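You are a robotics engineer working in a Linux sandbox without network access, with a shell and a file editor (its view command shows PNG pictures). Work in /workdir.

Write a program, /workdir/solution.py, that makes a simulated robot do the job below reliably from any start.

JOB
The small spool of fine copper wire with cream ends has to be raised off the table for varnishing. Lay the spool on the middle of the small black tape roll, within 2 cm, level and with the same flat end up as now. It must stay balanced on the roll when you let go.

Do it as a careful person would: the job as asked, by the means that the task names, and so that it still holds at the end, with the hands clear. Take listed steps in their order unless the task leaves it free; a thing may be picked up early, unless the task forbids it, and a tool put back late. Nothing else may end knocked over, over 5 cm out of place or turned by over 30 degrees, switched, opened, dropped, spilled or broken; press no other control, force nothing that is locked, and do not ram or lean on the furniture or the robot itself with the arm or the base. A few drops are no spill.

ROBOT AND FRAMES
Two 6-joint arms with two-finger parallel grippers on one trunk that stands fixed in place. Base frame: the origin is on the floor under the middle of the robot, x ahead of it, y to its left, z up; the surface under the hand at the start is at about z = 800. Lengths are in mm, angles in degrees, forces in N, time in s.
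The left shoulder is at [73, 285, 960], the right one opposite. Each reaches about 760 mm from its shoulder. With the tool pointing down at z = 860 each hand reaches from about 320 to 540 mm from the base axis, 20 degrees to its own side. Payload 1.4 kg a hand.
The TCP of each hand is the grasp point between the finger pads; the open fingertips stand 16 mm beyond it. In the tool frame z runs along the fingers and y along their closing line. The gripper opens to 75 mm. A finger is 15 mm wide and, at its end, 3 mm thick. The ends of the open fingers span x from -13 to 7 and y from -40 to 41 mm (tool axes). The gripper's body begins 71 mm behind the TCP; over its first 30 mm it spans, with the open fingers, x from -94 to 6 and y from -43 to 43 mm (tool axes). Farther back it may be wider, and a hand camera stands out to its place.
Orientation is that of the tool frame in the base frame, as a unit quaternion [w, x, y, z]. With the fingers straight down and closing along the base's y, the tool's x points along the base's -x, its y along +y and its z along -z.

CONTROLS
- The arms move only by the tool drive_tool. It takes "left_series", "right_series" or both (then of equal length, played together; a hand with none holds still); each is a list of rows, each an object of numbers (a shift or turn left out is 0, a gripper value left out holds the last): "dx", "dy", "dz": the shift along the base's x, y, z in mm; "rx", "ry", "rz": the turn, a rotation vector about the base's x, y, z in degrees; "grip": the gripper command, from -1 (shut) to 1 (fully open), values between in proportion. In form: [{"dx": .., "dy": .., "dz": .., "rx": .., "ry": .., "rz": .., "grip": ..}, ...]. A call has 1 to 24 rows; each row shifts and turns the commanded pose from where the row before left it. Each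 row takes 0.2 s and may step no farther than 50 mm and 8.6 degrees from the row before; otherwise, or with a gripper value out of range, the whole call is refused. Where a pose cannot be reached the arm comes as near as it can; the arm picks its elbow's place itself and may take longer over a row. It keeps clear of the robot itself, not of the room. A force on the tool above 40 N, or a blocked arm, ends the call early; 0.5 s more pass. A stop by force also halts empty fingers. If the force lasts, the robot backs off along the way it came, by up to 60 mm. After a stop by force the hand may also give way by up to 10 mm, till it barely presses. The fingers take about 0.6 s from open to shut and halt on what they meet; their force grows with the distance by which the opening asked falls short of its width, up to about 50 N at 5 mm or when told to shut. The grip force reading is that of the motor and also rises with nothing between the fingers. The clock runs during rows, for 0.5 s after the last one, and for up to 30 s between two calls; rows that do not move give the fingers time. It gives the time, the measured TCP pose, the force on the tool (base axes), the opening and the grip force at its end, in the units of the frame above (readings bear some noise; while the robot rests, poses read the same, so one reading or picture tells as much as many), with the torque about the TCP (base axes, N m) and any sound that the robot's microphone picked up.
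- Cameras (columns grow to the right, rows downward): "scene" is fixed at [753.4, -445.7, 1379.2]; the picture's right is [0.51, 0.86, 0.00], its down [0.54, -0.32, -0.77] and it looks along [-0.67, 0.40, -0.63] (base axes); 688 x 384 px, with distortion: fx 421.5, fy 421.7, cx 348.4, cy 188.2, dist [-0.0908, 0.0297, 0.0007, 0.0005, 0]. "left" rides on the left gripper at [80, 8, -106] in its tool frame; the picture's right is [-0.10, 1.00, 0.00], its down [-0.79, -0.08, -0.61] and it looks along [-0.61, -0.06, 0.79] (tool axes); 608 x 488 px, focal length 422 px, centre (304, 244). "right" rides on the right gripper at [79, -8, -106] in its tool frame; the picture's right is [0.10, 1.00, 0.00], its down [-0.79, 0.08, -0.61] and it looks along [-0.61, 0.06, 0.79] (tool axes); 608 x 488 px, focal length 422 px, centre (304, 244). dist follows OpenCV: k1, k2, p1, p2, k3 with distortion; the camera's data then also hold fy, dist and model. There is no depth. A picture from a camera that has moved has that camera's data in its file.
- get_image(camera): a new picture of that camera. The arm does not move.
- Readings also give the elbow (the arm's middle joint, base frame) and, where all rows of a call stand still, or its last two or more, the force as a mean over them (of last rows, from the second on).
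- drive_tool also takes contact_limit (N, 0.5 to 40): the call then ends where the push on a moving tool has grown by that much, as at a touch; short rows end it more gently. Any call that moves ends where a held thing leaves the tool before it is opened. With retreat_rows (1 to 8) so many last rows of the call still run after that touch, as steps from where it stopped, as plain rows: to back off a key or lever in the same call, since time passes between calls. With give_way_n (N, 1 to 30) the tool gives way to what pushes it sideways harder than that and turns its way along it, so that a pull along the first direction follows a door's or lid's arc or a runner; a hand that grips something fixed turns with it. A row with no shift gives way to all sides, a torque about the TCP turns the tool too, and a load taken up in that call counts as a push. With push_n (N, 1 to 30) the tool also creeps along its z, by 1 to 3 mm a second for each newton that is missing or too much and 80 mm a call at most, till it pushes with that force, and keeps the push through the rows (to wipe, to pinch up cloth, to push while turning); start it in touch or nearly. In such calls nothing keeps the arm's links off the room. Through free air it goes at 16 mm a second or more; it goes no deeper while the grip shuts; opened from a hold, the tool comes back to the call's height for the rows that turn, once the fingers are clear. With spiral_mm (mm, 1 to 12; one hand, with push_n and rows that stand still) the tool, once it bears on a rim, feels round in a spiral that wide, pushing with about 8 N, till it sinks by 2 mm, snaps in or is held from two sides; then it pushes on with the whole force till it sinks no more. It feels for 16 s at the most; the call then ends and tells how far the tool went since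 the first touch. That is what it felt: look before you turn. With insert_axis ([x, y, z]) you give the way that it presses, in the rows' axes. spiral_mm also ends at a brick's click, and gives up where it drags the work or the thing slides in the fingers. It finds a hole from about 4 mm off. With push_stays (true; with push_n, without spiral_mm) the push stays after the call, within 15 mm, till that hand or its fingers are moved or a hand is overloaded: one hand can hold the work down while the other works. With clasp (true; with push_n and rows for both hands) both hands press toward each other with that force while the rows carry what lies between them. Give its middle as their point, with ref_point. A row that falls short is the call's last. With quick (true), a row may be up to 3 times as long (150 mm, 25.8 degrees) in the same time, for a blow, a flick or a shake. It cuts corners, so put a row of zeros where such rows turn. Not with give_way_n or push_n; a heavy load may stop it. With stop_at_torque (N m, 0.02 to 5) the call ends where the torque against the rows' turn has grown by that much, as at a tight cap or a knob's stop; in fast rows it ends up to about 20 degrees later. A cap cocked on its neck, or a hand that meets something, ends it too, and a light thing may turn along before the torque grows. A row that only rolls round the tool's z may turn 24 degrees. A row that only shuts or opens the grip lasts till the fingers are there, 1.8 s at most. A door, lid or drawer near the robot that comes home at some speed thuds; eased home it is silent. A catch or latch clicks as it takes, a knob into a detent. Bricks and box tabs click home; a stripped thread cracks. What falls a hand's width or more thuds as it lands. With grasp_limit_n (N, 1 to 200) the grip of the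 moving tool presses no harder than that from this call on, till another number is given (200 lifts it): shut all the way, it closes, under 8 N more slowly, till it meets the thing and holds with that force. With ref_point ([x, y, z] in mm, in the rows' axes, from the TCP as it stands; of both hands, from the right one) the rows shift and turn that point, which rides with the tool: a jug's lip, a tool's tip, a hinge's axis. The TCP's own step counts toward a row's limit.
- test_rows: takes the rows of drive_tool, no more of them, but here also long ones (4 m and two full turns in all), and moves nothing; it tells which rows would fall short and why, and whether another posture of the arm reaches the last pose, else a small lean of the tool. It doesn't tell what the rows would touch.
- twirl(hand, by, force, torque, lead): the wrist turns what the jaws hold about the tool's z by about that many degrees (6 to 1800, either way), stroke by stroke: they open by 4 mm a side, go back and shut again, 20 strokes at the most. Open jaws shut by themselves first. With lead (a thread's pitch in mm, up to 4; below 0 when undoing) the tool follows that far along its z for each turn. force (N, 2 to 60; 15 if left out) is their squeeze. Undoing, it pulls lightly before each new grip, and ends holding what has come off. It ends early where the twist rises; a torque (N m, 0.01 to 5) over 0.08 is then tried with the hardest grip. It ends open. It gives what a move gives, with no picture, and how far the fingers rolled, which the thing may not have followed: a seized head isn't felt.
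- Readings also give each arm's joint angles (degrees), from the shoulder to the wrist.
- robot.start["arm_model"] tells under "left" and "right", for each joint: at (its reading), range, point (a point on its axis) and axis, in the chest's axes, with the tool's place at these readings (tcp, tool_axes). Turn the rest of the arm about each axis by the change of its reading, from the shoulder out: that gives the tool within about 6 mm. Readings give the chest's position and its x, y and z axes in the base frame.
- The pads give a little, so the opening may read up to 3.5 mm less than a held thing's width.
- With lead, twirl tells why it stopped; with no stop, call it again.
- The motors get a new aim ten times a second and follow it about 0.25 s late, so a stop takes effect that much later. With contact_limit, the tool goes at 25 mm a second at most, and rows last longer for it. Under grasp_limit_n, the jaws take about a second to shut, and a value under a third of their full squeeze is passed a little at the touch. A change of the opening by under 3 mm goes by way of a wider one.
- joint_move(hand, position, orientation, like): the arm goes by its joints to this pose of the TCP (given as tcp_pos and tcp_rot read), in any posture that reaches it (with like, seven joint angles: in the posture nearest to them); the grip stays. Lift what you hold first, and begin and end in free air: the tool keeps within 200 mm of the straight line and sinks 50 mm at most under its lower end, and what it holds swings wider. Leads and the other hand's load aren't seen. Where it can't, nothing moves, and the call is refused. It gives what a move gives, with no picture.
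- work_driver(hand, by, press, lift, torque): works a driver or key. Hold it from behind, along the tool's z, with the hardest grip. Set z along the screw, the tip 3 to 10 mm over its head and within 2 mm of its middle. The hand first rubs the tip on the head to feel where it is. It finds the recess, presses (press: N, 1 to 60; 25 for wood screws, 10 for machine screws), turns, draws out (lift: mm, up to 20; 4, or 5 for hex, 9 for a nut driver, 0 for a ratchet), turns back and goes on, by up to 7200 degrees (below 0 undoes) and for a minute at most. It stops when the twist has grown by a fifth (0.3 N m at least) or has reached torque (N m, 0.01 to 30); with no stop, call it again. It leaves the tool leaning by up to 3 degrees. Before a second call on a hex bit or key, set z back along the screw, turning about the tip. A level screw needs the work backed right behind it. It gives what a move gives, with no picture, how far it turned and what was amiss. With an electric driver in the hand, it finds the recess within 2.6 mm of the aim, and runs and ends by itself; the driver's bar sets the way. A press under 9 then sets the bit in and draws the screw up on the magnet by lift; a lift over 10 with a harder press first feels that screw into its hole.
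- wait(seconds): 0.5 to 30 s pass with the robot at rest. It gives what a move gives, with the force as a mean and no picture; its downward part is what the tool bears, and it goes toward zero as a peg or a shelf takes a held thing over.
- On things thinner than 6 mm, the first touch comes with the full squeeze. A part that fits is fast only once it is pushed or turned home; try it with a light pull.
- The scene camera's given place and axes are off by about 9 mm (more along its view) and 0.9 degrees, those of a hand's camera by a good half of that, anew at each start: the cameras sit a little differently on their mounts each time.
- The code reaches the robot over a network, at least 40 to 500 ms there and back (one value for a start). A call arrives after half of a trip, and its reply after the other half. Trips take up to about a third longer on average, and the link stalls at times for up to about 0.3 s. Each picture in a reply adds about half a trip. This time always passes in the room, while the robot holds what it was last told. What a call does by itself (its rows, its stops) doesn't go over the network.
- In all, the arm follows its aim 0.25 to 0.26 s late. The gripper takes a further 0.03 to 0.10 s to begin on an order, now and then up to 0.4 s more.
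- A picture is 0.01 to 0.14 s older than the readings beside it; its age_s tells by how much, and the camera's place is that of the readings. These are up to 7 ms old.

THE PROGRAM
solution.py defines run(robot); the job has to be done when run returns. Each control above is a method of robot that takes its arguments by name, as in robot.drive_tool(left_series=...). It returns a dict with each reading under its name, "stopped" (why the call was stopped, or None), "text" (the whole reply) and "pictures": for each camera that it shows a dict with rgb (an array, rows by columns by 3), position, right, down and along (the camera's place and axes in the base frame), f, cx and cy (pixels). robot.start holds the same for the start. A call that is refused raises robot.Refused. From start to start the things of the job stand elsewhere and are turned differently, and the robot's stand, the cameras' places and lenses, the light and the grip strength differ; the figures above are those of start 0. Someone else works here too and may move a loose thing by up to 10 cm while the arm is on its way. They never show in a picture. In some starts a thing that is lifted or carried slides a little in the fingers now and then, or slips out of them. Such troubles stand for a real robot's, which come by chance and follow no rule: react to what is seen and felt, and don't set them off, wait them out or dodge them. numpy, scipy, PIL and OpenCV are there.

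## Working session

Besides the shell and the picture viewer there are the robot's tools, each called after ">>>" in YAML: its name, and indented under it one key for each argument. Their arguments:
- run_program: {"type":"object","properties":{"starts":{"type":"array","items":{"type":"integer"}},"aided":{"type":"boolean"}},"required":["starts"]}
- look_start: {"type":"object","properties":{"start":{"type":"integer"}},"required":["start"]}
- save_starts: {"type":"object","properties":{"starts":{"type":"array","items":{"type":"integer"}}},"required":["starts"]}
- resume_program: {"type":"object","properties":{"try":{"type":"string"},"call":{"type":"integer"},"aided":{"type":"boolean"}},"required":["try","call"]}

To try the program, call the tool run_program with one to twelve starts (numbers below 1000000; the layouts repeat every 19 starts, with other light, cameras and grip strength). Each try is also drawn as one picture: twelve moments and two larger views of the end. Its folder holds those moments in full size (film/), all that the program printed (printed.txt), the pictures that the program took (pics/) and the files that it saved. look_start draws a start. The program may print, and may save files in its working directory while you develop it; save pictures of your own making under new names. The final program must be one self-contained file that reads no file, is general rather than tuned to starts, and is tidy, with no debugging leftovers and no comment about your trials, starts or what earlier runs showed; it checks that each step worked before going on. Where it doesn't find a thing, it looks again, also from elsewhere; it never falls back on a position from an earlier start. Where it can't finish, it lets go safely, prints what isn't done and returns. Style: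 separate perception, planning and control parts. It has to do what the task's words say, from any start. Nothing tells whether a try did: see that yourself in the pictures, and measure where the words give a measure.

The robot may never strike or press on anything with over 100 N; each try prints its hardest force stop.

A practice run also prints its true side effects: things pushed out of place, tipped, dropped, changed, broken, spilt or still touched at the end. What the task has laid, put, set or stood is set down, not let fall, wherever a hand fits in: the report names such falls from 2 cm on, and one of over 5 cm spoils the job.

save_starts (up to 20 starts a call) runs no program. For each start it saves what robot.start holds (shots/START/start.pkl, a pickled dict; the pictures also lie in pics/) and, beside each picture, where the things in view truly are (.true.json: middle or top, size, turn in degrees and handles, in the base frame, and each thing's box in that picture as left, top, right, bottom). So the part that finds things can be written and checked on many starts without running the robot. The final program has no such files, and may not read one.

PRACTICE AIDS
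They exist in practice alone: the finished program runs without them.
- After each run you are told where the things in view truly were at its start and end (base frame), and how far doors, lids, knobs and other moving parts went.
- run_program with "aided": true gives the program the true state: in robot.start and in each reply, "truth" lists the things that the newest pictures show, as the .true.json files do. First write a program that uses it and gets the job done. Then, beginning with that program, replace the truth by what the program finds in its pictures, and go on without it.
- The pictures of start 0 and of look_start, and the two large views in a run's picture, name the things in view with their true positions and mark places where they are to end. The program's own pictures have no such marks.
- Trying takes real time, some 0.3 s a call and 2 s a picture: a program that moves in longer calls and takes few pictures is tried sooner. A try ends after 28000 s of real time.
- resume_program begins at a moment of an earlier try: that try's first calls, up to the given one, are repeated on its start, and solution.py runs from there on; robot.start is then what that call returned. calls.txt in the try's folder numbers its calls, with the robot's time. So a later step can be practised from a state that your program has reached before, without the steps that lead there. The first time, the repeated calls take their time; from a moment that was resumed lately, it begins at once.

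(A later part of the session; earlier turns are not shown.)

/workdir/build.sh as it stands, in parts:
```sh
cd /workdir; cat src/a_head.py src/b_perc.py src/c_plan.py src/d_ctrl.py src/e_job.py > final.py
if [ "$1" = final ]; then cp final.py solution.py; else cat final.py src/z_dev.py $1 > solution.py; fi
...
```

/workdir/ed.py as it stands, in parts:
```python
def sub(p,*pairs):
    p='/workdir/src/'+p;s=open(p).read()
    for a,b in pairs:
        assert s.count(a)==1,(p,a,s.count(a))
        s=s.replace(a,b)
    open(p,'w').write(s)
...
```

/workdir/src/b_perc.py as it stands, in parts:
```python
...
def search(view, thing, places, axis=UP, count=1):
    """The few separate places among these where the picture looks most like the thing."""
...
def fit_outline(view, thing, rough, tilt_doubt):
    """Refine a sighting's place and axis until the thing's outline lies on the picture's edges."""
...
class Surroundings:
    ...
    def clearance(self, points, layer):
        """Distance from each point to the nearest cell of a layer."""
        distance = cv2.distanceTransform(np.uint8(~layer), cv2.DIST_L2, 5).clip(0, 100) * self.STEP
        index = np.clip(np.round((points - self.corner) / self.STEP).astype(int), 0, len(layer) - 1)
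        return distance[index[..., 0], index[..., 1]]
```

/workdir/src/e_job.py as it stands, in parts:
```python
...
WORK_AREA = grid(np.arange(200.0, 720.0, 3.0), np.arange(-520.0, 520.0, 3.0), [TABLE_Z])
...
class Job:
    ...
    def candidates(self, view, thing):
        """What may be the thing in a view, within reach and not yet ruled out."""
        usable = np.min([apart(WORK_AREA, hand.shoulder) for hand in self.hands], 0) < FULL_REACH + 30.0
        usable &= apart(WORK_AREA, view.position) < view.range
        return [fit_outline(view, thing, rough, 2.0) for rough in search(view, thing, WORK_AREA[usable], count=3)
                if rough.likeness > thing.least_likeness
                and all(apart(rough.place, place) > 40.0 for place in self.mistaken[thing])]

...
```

>>> run_program:
  starts: [27,46,52,53,56,87]
  aided: true

```text
start 27: the program ran to its end; ended at 105 s after 88 calls; force stops 0; side effects: none; picture: runs/024_start27/film.png
truly, at the start (base frame, mm): copper crossover coil middle [443.0, 58.0, 813.0], turned -88.0 degrees; small black tape roll middle [315.0, 76.0, 807.0], turned 83.0 degrees; blue tape roll middle [382.0, -150.0, 818.0], turned -90.0 degrees; maple glue block middle [620.0, 50.0, 816.0], turned 0.0 degrees; sanding block middle [645.0, -150.0, 815.0], turned -114.0 degrees; bamboo glue block middle [660.0, -25.0, 816.0], turned -62.0 degrees; sponge middle [625.0, 478.0, 816.0]
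truly, at the end (base frame, mm): copper crossover coil middle [316.0, 74.0, 828.0], turned -86.0 degrees; small black tape roll middle [315.0, 76.0, 807.0], turned 83.0 degrees; blue tape roll middle [382.0, -150.0, 818.0], turned -90.0 degrees; maple glue block middle [620.0, 50.0, 816.0], turned 0.0 degrees; bamboo glue block middle [660.0, -25.0, 816.0], turned -62.0 degrees; sanding block middle [645.0, -150.0, 815.0], turned -114.0 degrees
truly, parts that move: green trigger clamp release button slides from 0 (shut) to 5 (open) mm: -0 at the start, -0 to -0 on the way, -0 at the end; green trigger clamp jaw slides from 0 (shut) to 150 (open) mm: 120 at the start, 120 to 120 on the way, 120 at the end; green trigger clamp trigger turns from 0 (shut) to 22 (open) degrees: -0 at the start, -0 to -0 on the way, -0 at the end
#11 Trouble: the spool has been moved.
#41 TEST beside 31 48  S[373.0, 60.0, 813.0] t0 R[315.0, 76.0, 807.0]
#41 Trouble: test.
#88 Done: the spool lies on the tape roll, 0.7 mm off the roll's middle and tilted by 0.5 degrees.

start 46: the program ran to its end; ended at 102 s after 80 calls; force stops 0; side effects: none; picture: runs/024_start46/film.png
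truly, at the start (base frame, mm): copper crossover coil middle [443.0, 58.0, 813.0], turned -88.0 degrees; small black tape roll middle [315.0, 76.0, 807.0], turned 83.0 degrees; blue tape roll middle [382.0, -150.0, 818.0], turned -90.0 degrees; maple glue block middle [620.0, 50.0, 816.0], turned 0.0 degrees; sanding block middle [645.0, -150.0, 815.0], turned -114.0 degrees; bamboo glue block middle [660.0, -25.0, 816.0], turned -62.0 degrees
truly, at the end (base frame, mm): copper crossover coil middle [320.0, 65.0, 828.0], turned -157.0 degrees; small black tape roll middle [315.0, 71.0, 807.0], turned 83.0 degrees; blue tape roll middle [382.0, -150.0, 818.0], turned -90.0 degrees; maple glue block middle [620.0, 50.0, 816.0], turned 0.0 degrees; bamboo glue block middle [660.0, -25.0, 816.0], turned -62.0 degrees; sanding block middle [645.0, -150.0, 815.0], turned -114.0 degrees
truly, parts that move: green trigger clamp jaw slides from 0 (shut) to 150 (open) mm: 120 at the start, 120 to 120 on the way, 120 at the end; green trigger clamp release button slides from 0 (shut) to 5 (open) mm: -0 at the start, -0 to -0 on the way, -0 at the end; green trigger clamp trigger turns from 0 (shut) to 22 (open) degrees: -0 at the start, -0 to -0 on the way, -0 at the end
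#30 TEST beside 101 50  S[344.0, 118.0, 813.0] t0 R[313.0, 73.0, 807.0]
#30 Trouble: test.
#80 Done: the spool lies on the tape roll, 7.7 mm off the roll's middle and tilted by 0.2 degrees.

start 52: the program ran to its end; ended at 91 s after 77 calls; force stops 0; side effects: none; picture: runs/024_start52/film.png
truly, at the start (base frame, mm): copper crossover coil middle [396.0, 153.0, 813.0], turned -80.0 degrees; small black tape roll middle [375.0, 15.0, 807.0], turned -40.0 degrees; blue tape roll middle [391.0, -200.0, 818.0], turned -90.0 degrees; maple glue block middle [620.0, 0.0, 816.0], turned 0.0 degrees; sponge middle [625.0, 428.0, 816.0]; green trigger clamp middle [685.0, 240.0, 817.0], turned -90.0 degrees; bamboo glue block middle [660.0, -75.0, 816.0], turned -62.0 degrees; green trigger clamp jaw middle [732.0, 193.0, 814.0], slid to 120.0 (shut 0.0, open 150.0)
truly, at the end (base frame, mm): copper crossover coil middle [375.0, 11.0, 828.0], turned -109.0 degrees; small black tape roll middle [375.0, 15.0, 807.0], turned -40.0 degrees; blue tape roll middle [391.0, -200.0, 818.0], turned -90.0 degrees; maple glue block middle [620.0, 0.0, 816.0], turned 0.0 degrees; bamboo glue block middle [660.0, -75.0, 816.0], turned -62.0 degrees; sanding block middle [645.0, -200.0, 815.0], turned -114.0 degrees; green trigger clamp jaw middle [732.0, 193.0, 814.0], slid to 120.0 (shut 0.0, open 150.0); glue dish middle [780.0, 0.0, 817.0], turned -90.0 degrees
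truly, parts that move: green trigger clamp jaw slides from 0 (shut) to 150 (open) mm: 120 at the start, 120 to 120 on the way, 120 at the end; green trigger clamp release button slides from 0 (shut) to 5 (open) mm: -0 at the start, -0 to -0 on the way, -0 at the end; green trigger clamp trigger turns from 0 (shut) to 22 (open) degrees: -0 at the start, -0 to -0 on the way, -0 at the end
#30 TEST beside 28 49  S[428.0, 2.0, 813.0] t0 R[375.0, 15.0, 807.0]
#30 Trouble: test.
#77 Done: the spool lies on the tape roll, 2.6 mm off the roll's middle and tilted by 0.2 degrees.

start 53: the program ran to its end; ended at 120 s after 93 calls; force stops 0; side effects: none; picture: runs/024_start53/film.png
truly, at the start (base frame, mm): copper crossover coil middle [429.0, 97.0, 813.0], turned 89.0 degrees; small black tape roll middle [498.0, 139.0, 807.0], turned -161.0 degrees; blue tape roll middle [450.0, -66.0, 818.0], turned -90.0 degrees; maple glue block middle [620.0, 50.0, 816.0], turned 0.0 degrees; bamboo glue block middle [660.0, -25.0, 816.0], turned -62.0 degrees; sponge middle [625.0, 478.0, 816.0]; sanding block middle [645.0, -150.0, 815.0], turned -114.0 degrees; green trigger clamp jaw middle [732.0, 243.0, 814.0], slid to 120.0 (shut 0.0, open 150.0); green trigger clamp middle [685.0, 290.0, 817.0], turned -90.0 degrees; green trigger clamp release button middle [737.0, 181.0, 814.0], slid to -0.0 (shut 0.0, open 5.0)
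truly, at the end (base frame, mm): copper crossover coil middle [500.0, 137.0, 828.0], turned 131.0 degrees; small black tape roll middle [498.0, 139.0, 807.0], turned -161.0 degrees; maple glue block middle [620.0, 50.0, 816.0], turned 0.0 degrees; blue tape roll middle [450.0, -66.0, 818.0], turned -90.0 degrees; bamboo glue block middle [660.0, -25.0, 816.0], turned -62.0 degrees; green trigger clamp release button middle [737.0, 181.0, 814.0], slid to -0.0 (shut 0.0, open 5.0); green trigger clamp jaw middle [732.0, 243.0, 814.0], slid to 120.0 (shut 0.0, open 150.0); glue dish middle [780.0, 50.0, 817.0], turned -90.0 degrees; green trigger clamp middle [685.0, 290.0, 817.0], turned -90.0 degrees; sanding block middle [645.0, -150.0, 815.0], turned -114.0 degrees; paint brush middle [885.0, 80.0, 806.0], turned -85.0 degrees; bamboo panel middle [795.0, -135.0, 809.0], turned -90.0 degrees
truly, parts that move: green trigger clamp jaw slides from 0 (shut) to 150 (open) mm: 120 at the start, 120 to 120 on the way, 120 at the end; green trigger clamp release button slides from 0 (shut) to 5 (open) mm: -0 at the start, -0 to -0 on the way, -0 at the end; green trigger clamp trigger turns from 0 (shut) to 22 (open) degrees: -0 at the start, -0 to -0 on the way, -0 at the end
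#11 Trouble: the spool has been moved.
#45 TEST beside 21 51  S[554.0, 142.0, 813.0] t0 R[498.0, 139.0, 807.0]
#45 Trouble: test.
#93 Done: the spool lies on the tape roll, 3.1 mm off the roll's middle and tilted by 0.3 degrees.

start 56: the program ran to its end; ended at 111 s after 82 calls; force stops 0; side effects: none; picture: runs/024_start56/film.png
truly, at the start (base frame, mm): copper crossover coil middle [442.0, 155.0, 813.0], turned -138.0 degrees; small black tape roll middle [410.0, 15.0, 807.0], turned 73.0 degrees; front parallel clamp handle middle [263.0, 627.0, 844.0], turned to 0.0 degrees (shut -2880.0, open 2880.0); long trigger clamp release button middle [213.0, 667.0, 1081.0], slid to -0.0 (shut 0.0, open 5.0); front parallel clamp release button middle [210.0, 674.0, 844.0], slid to -0.0 (shut 0.0, open 5.0); side parallel clamp jaw middle [170.0, 724.0, 886.0], slid to 626.3 (shut 0.0, open 660.0); front parallel clamp jaw middle [220.0, 726.0, 844.0], slid to 444.9 (shut 0.0, open 600.0); blue tape roll middle [432.0, -200.0, 818.0], turned -90.0 degrees; short trigger clamp middle [184.0, 816.0, 843.0], turned -54.0 degrees; side parallel clamp handle middle [72.0, 768.0, 887.0], turned to -0.0 degrees (shut -2880.0, open 2880.0); grey water bowl middle [590.0, 548.0, 830.0], turned -90.0 degrees; maple glue block middle [570.0, 0.0, 816.0], turned 0.0 degrees; short trigger clamp jaw middle [140.0, 815.0, 774.0], slid to 217.8 (shut 0.0, open 300.0); sponge middle [575.0, 428.0, 816.0]; bamboo glue block middle [610.0, -75.0, 816.0], turned -62.0 degrees; side parallel clamp middle [455.0, 720.0, 886.0], turned 179.0 degrees
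truly, at the end (base frame, mm): copper crossover coil middle [410.0, 11.0, 828.0], turned 167.0 degrees; small black tape roll middle [409.0, 15.0, 807.0], turned 74.0 degrees; maple glue block middle [570.0, 0.0, 816.0], turned 0.0 degrees; blue tape roll middle [432.0, -200.0, 818.0], turned -90.0 degrees; bamboo glue block middle [610.0, -75.0, 816.0], turned -62.0 degrees; sanding block middle [595.0, -200.0, 815.0], turned -114.0 degrees; green trigger clamp jaw middle [682.0, 193.0, 814.0], slid to 120.0 (shut 0.0, open 150.0); glue dish middle [730.0, 0.0, 817.0], turned -90.0 degrees; green trigger clamp middle [635.0, 240.0, 817.0], turned -90.0 degrees; short walnut brace middle [600.0, -320.0, 815.0], turned -74.0 degrees; bamboo panel middle [745.0, -185.0, 809.0], turned -90.0 degrees
truly, parts that move: front parallel clamp handle turns from -2880 (shut) to 2880 (open) degrees: 0 at the start, 0 to 0 on the way, 0 at the end; long trigger clamp release button slides from 0 (shut) to 5 (open) mm: -0 at the start, -0 to -0 on the way, -0 at the end; front parallel clamp release button slides from 0 (shut) to 5 (open) mm: -0 at the start, -0 to -0 on the way, -0 at the end; side parallel clamp jaw slides from 0 (shut) to 660 (open) mm: 626.3 at the start, 626.3 to 626.3 on the way, 626.3 at the end; front parallel clamp jaw slides from 0 (shut) to 600 (open) mm: 444.9 at the start, 444.9 to 444.9 on the way, 444.9 at the end; side parallel clamp handle turns from -2880 (shut) to 2880 (open) degrees: -0 at the start, -0 to -0 on the way, -0 at the end; short trigger clamp jaw slides from 0 (shut) to 300 (open) mm: 217.8 at the start, 217.8 to 217.8 on the way, 217.8 at the end; short trigger clamp trigger turns from 0 (shut) to 22 (open) degrees: -0 at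 the start, -0 to -0 on the way, -0 at the end
#29 TEST beside 57 49  S[460.0, 24.0, 813.0] t0 R[410.0, 15.0, 807.0]
#29 Trouble: test.
#82 Done: the spool lies on the tape roll, 3.7 mm off the roll's middle and tilted by 0.5 degrees.

start 87: the program ran to its end; ended at 157 s after 138 calls; force stops 0; side effects: none; picture: runs/024_start87/film.png
truly, at the start (base frame, mm): copper crossover coil middle [501.0, 182.0, 813.0], turned -73.0 degrees; small black tape roll middle [622.0, -114.0, 807.0], turned -168.0 degrees; side parallel clamp release button middle [268.0, 565.0, 886.0], slid to -0.0 (shut 0.0, open 5.0); long trigger clamp release button middle [363.0, 517.0, 1081.0], slid to -0.0 (shut 0.0, open 5.0); side parallel clamp handle middle [222.0, 618.0, 887.0], turned to -0.0 degrees (shut -2880.0, open 2880.0); long trigger clamp jaw middle [363.0, 579.0, 1078.0], slid to 444.8 (shut 0.0, open 610.0); long trigger clamp trigger middle [363.0, 536.0, 1128.0], turned to -0.0 degrees (shut 0.0, open 22.0); side parallel clamp jaw middle [320.0, 574.0, 886.0], slid to 626.3 (shut 0.0, open 660.0); short trigger clamp middle [334.0, 666.0, 843.0], turned -54.0 degrees; front parallel clamp release button middle [360.0, 524.0, 844.0], slid to -0.0 (shut 0.0, open 5.0); front parallel clamp jaw middle [370.0, 576.0, 844.0], slid to 444.9 (shut 0.0, open 600.0); front parallel clamp handle middle [413.0, 477.0, 844.0], turned to 0.0 degrees (shut -2880.0, open 2880.0); short trigger clamp jaw middle [290.0, 665.0, 774.0], slid to 217.8 (shut 0.0, open 300.0); short trigger clamp trigger middle [236.0, 664.0, 731.0], turned to -0.0 degrees (shut 0.0, open 22.0); short trigger clamp release button middle [284.0, 664.0, 712.0], slid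 to -0.0 (shut 0.0, open 5.0); blue tape roll middle [550.0, -227.0, 818.0], turned -90.0 degrees
truly, at the end (base frame, mm): copper crossover coil middle [628.0, -113.0, 828.0], turned -123.0 degrees; small black tape roll middle [625.0, -113.0, 807.0], turned -168.0 degrees; blue tape roll middle [550.0, -227.0, 818.0], turned -90.0 degrees; maple glue block middle [720.0, -150.0, 816.0], turned 0.0 degrees; bamboo glue block middle [760.0, -225.0, 816.0], turned -62.0 degrees; green trigger clamp release button middle [837.0, -19.0, 814.0], slid to -0.0 (shut 0.0, open 5.0); sanding block middle [745.0, -350.0, 815.0], turned -114.0 degrees; glue dish middle [880.0, -150.0, 817.0], turned -90.0 degrees; green trigger clamp jaw middle [832.0, 43.0, 814.0], slid to 120.0 (shut 0.0, open 150.0); green trigger clamp trigger middle [884.0, 1.0, 813.0], turned to -0.0 degrees (shut 0.0, open 22.0); long trigger clamp release button middle [363.0, 517.0, 1081.0], slid to -0.0 (shut 0.0, open 5.0); front parallel clamp handle middle [413.0, 477.0, 844.0], turned to 0.0 degrees (shut -2880.0, open 2880.0); side parallel clamp release button middle [268.0, 565.0, 886.0], slid to -0.0 (shut 0.0, open 5.0); front parallel clamp release button middle [360.0, 524.0, 844.0], slid to -0.0 (shut 0.0, open 5.0); long trigger clamp trigger middle [363.0, 536.0, 1128.0], turned to -0.0 degrees (shut 0.0, open 22.0); side parallel clamp jaw middle [320.0, 574.0, 886.0], slid to 626.3 (shut 0.0, open 660.0)
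truly, parts that move: side parallel clamp release button slides from 0 (shut) to 5 (open) mm: -0 at the start, -0 to -0 on the way, -0 at the end; long trigger clamp release button slides from 0 (shut) to 5 (open) mm: -0 at the start, -0 to -0 on the way, -0 at the end; side parallel clamp handle turns from -2880 (shut) to 2880 (open) degrees: -0 at the start, -0 to -0 on the way, -0 at the end; long trigger clamp jaw slides from 0 (shut) to 610 (open) mm: 444.8 at the start, 444.8 to 444.8 on the way, 444.8 at the end; long trigger clamp trigger turns from 0 (shut) to 22 (open) degrees: -0 at the start, -0 to -0 on the way, -0 at the end; side parallel clamp jaw slides from 0 (shut) to 660 (open) mm: 626.3 at the start, 626.3 to 626.3 on the way, 626.3 at the end; front parallel clamp release button slides from 0 (shut) to 5 (open) mm: -0 at the start, -0 to -0 on the way, -0 at the end; front parallel clamp jaw slides from 0 (shut) to 600 (open) mm: 444.9 at the start, 444.9 to 444.9 on the way, 444.9 at the end
#12 Trouble: the spool has been moved.
#90 TEST beside -193 51  S[574.0, -114.0, 813.0] t0 R[622.0, -114.0, 807.0]
#90 Trouble: test.
#138 Done: the spool lies on the tape roll, 5.9 mm off the roll's middle and tilted by 0.1 degrees.
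```

```bash
cd /workdir && grep -v "^> \|top \[" runs/024_start46/dev.txt | sed -n '22,130p' | cut -c1-165 | sed 's/F\[[^]]*\]//'
```

```text
   way [[436, 64, 29], [370, 132, 29], [345, 120, 29]]
   #24 spool: [436.   63.9 827.5] axis [ 2.4 -1.5] like 0.86 sup 0.94
#25 t31.6 l d[-66.5  68.5  -3.3] -> [368.5, 130.5, 850.1]  w53.1 S[367, 128, 846] t0 R[315, 76, 807]  
   #26 spool: [370.6 129.6 831.7] axis [-0.2 -0.2] like 0.82 sup 0.93
#27 t33.4 l d[-25.8  -9.3  -7.4] -> [344.5, 124.3, 843.8]  w53.1 S[344, 123, 840] t0 R[315, 76, 807]  
   #28 spool: [346.3 123.  825.5] axis [-0.2  0.1] like 0.81 sup 0.93
#29 t35.4 l d[ -1.6  -2.8 -20.2] -> [343.9, 119.6, 829.7]  w53.1 S[344, 118, 826] t1 R[315, 76, 807]  
#30 t37.4 l d[0. 0. 0.] -> [346.5, 118.2, 830.3]  w75.0 S[344, 118, 813] t0 R[313, 73, 807]  
*** TEST beside 101 50  S[344, 118, 813] t0 R[313, 73, 807]
*** Trouble: test.
#32 t40.8 l d[ 0.   0.  99.7] -> [346.8, 118.1, 925.8]  w75.0 S[344, 118, 813] t0 R[313, 73, 807]  
    {'spool': array([348.8, 116.6, 795.3]), 'tape roll': array([319.8,  77.2, 795.3])}
#33 t42.0 l d[-52.8  33.4   4.2] -> [296.6, 148, 934.6]  w75.0 S[344, 118, 813] t0 R[313, 73, 807]  
   #34 spool: [348.7 118.2 796. ] axis [-0.8  0.5] like 0.92 sup 0.91
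#35 t43.6 l d[-26.1 -28.5  -4.6] -> [267.9, 121, 930.1]  w75.0 S[344, 118, 813] t0 R[313, 73, 807]  
   #36 spool: [347.  120.3 795.3] axis [-0.1  0. ] like 0.89 sup 0.90
   #36 tape roll: [316.6  73.4 795.2] axis [1.1 0.2] like 0.69 sup 0.78
#37 t46.1 l d[23.8 33.  -0.1] -> [292.3, 154.5, 929.8]  w75.0 S[344, 118, 813] t0 R[313, 73, 807]  
   #38 spool: [350.5 121.1 796.2] axis [-1.  -0.3] like 0.90 sup 0.92
   yaw off 60 pitch 20
#43 t50.4 l d[ 35.8 -44.7 -63.2] -> [327.4, 109.9, 867.9]  w75.0 S[344, 118, 813] t0 R[313, 73, 807]  
   #44 spool: [347.3 123.1 798.1] axis [ 0.4 -0.3] like 0.84 sup 0.89
#45 t52.8 l d[  9.1   6.8 -25.9] -> [336.8, 113.7, 843.6]  w75.0 S[344, 118, 813] t0 R[313, 73, 807]  
   #46 spool: [348.1 123.8 798.3] axis [0.1 0. ] like 0.82 sup 0.87
#47 t54.3 l d[ 0.   4.1 -1.4] -> [337, 118.2, 841.2]  w75.0 S[344, 118, 813] t0 R[313, 73, 807]  
   #48 spool: [348.3 124.1 798.4] axis [ 0.1 -0.1] like 0.84 sup 0.86
#49 t56.5 l d[  7.9   4.  -23.3] -> [345.7, 123.8, 819.4]  w75.0 S[344, 118, 813] t0 R[313, 73, 807]  
   #50 spool: [347.8 123.  798.6] axis [0.2 0.1] like 0.85 sup 0.85
#51 t60.0 l d[0. 0. 0.] -> [346.7, 123.4, 818.6]  w52.3 S[343, 119, 813] t0 R[313, 73, 807]  
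   #52 spool: [347.4 123.6 798.6] axis [ 0.1 -0.2] like 0.78 sup 0.92
#53 t61.9 l d[ 0.   0.  26.6] -> [340, 127.5, 832.7]  w52.3 S[336, 124, 827] t2 R[313, 73, 807]  
#54 t62.9 l d[ 0.   0.  13.4] -> [340, 128.2, 846.6]  w52.3 S[336, 124, 840] t2 R[313, 73, 807]  
   grip [ 6.3 -0.2 19. ] [-19.9   0.1 -53.7] mount [-2.3 -1.3  6.8] -0.3 1.0 lean [ 1.  -1.8  0. ]
   yaw off 0 pitch 20
   way [[340, 129, 29], [350, 121, 29], [319, 74, 29]]
   #57 spool: [340.3 128.9 826.7] axis [ 1.9 -1.4] like 0.79 sup 0.93
#58 t65.8 l d[ 8.8 -6.6 -1.7] -> [350.3, 119.8, 847.3]  w52.3 S[347, 117, 842] t1 R[313, 73, 807]  
   #59 spool: [350.8 119.1 827.7] axis [0.8 0.6] like 0.85 sup 0.92
#60 t68.7 l d[-31.3 -45.1  -2.6] -> [319, 79.1, 845.4]  w52.3 S[317, 78, 840] t0 R[313, 73, 807]  
   #61 spool: [319.4  78.6 825.6] axis [ 0.5 -0. ] like 0.81 sup 0.93
   #61 tape roll: [318.2  70.3 794.3] axis [ 0. -0.] like 0.43 sup 0.58
#62 t75.2 l d[-0.8 -6.6 -3.5] -> [318.5, 71.8, 846]  w52.3 S[317, 71, 840] t1 R[313, 73, 807]  
   #63 spool: [318.8  71.5 826.2] axis [-0.3  0.5] like 0.81 sup 0.94
   #63 tape roll: [317.7  71.2 794.8] axis [0.2 0. ] like 0.39 sup 0.59
#64 t81.2 l d[ 0.   0.  -2.5] -> [320, 70.1, 845.9]  w52.3 S[318, 69, 840] t1 R[313, 73, 807]  
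#65 t82.4 l d[ 0.   0.  -2.5] -> [319.7, 69.8, 843.8]  w52.3 S[318, 69, 838] t1 R[313, 73, 807]  
#66 t83.6 l d[ 0.   0.  -2.5] -> [319.9, 69.7, 841.3]  w52.3 S[318, 69, 836] t1 R[313, 73, 807]  
#67 t84.8 l d[ 0.   0.  -2.5] -> [320.2, 69.1, 838.3]  w52.3 S[318, 68, 833] t1 R[313, 73, 807]  
#68 t86.0 l d[ 0.   0.  -2.5] -> [319.5, 68.9, 836.1]  w52.3 S[318, 68, 831] t1 R[313, 73, 807]  
#69 t87.2 l d[ 0.   0.  -2.5] -> [320.2, 68.3, 834.3]  w52.3 S[318, 67, 829] t1 R[313, 73, 807]  
#70 t88.5 l d[ 0.   0.  -2.5] -> [320.3, 68.4, 833.9]  w52.3 S[318, 67, 828] t1 R[313, 73, 808]  
#71 t89.7 l d[ 0.   0.  -2.5] -> [320.6, 67.9, 833.4]  w52.3 S[319, 67, 828] t0 R[313, 73, 808]  
#72 t90.9 l d[ 0.   0.  -2.5] -> [321.6, 66.7, 833.2]  w52.3 S[320, 66, 828] t0 R[314, 72, 807]  
#73 t92.1 l d[ 0.   0.  -2.5] -> [322.6, 66.3, 833.1]  w52.3 S[320, 65, 828] t0 R[315, 71, 807]  
   #74 spool: [322.9  66.1 813. ] axis [ 0.3 -0.2] like 0.77 sup 0.93
#75 t95.3 l d[0. 0. 0.] -> [322.5, 66.6, 833.5]  w75.0 S[320, 65, 828] t0 R[315, 71, 807]  
#76 t97.3 l d[-14.   12.8  46.3] -> [307, 80.6, 863.1]  w75.0 S[320, 65, 828] t0 R[315, 71, 807]  
   #78 spool: [323.4  66.  813.3] axis [0.  0.2] like 0.74 sup 0.85
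#80 t102.3 l d[ 0.   0.  66.6] -> [308.3, 80, 928.7]  w75.0 S[320, 65, 828] t0 R[315, 71, 807]  
*** Done: the spool lies on the tape roll, 7.7 mm off the roll's middle and tilted by 0.2 degrees.
```

```bash
cd /workdir && python3 - <<'E'
from ed import *
sub('e_job.py',("""        return [fit_outline(view, thing, rough, 2.0) for rough in search(view, thing, WORK_AREA[usable], count=3)
""","""        return [fit_outline(view, thing, rough, 2.0)
                for rough in search(view, thing, WORK_AREA[usable], count=3)
"""))
sub('b_perc.py',("""        return distance[index[..., 0], index[..., 1]]
""","""        return distance[index[..., 0], index[..., 1]]
"""))
E
tail -c 120 src/b_perc.py | cat -A | tail -3; head -3 src/c_plan.py | cat -A; sed -i '1s/^/\n/' src/c_plan.py; sh build.sh final; grep -n -B3 "^# =====" solution.py | head -40; awk 'length>112' solution.py
```

```text
oints - self.corner) / self.STEP).astype(int), 0, len(layer) - 1)$
        return distance[index[..., 0], index[..., 1]]$
$
# =============================================================================$
# Planning$
81-    return place + grid(offsets, offsets, heights)
82-
83-
84:# =============================================================================
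85-# Perception
86:# =============================================================================
--
482-        return distance[index[..., 0], index[..., 1]]
483-
484-
485:# =============================================================================
486-# Planning
487:# =============================================================================
--
608-    return np.stack([xs, ys, np.full_like(ys, position[2])], axis=1)
609-
610-
611:# =============================================================================
612-# Control
613:# =============================================================================
--
769-        return 2 * thing.radius - 12.0 < self.opening < 2 * thing.radius + 6.0
770-
771-
772:# =============================================================================
773-# The job
774:# =============================================================================
```

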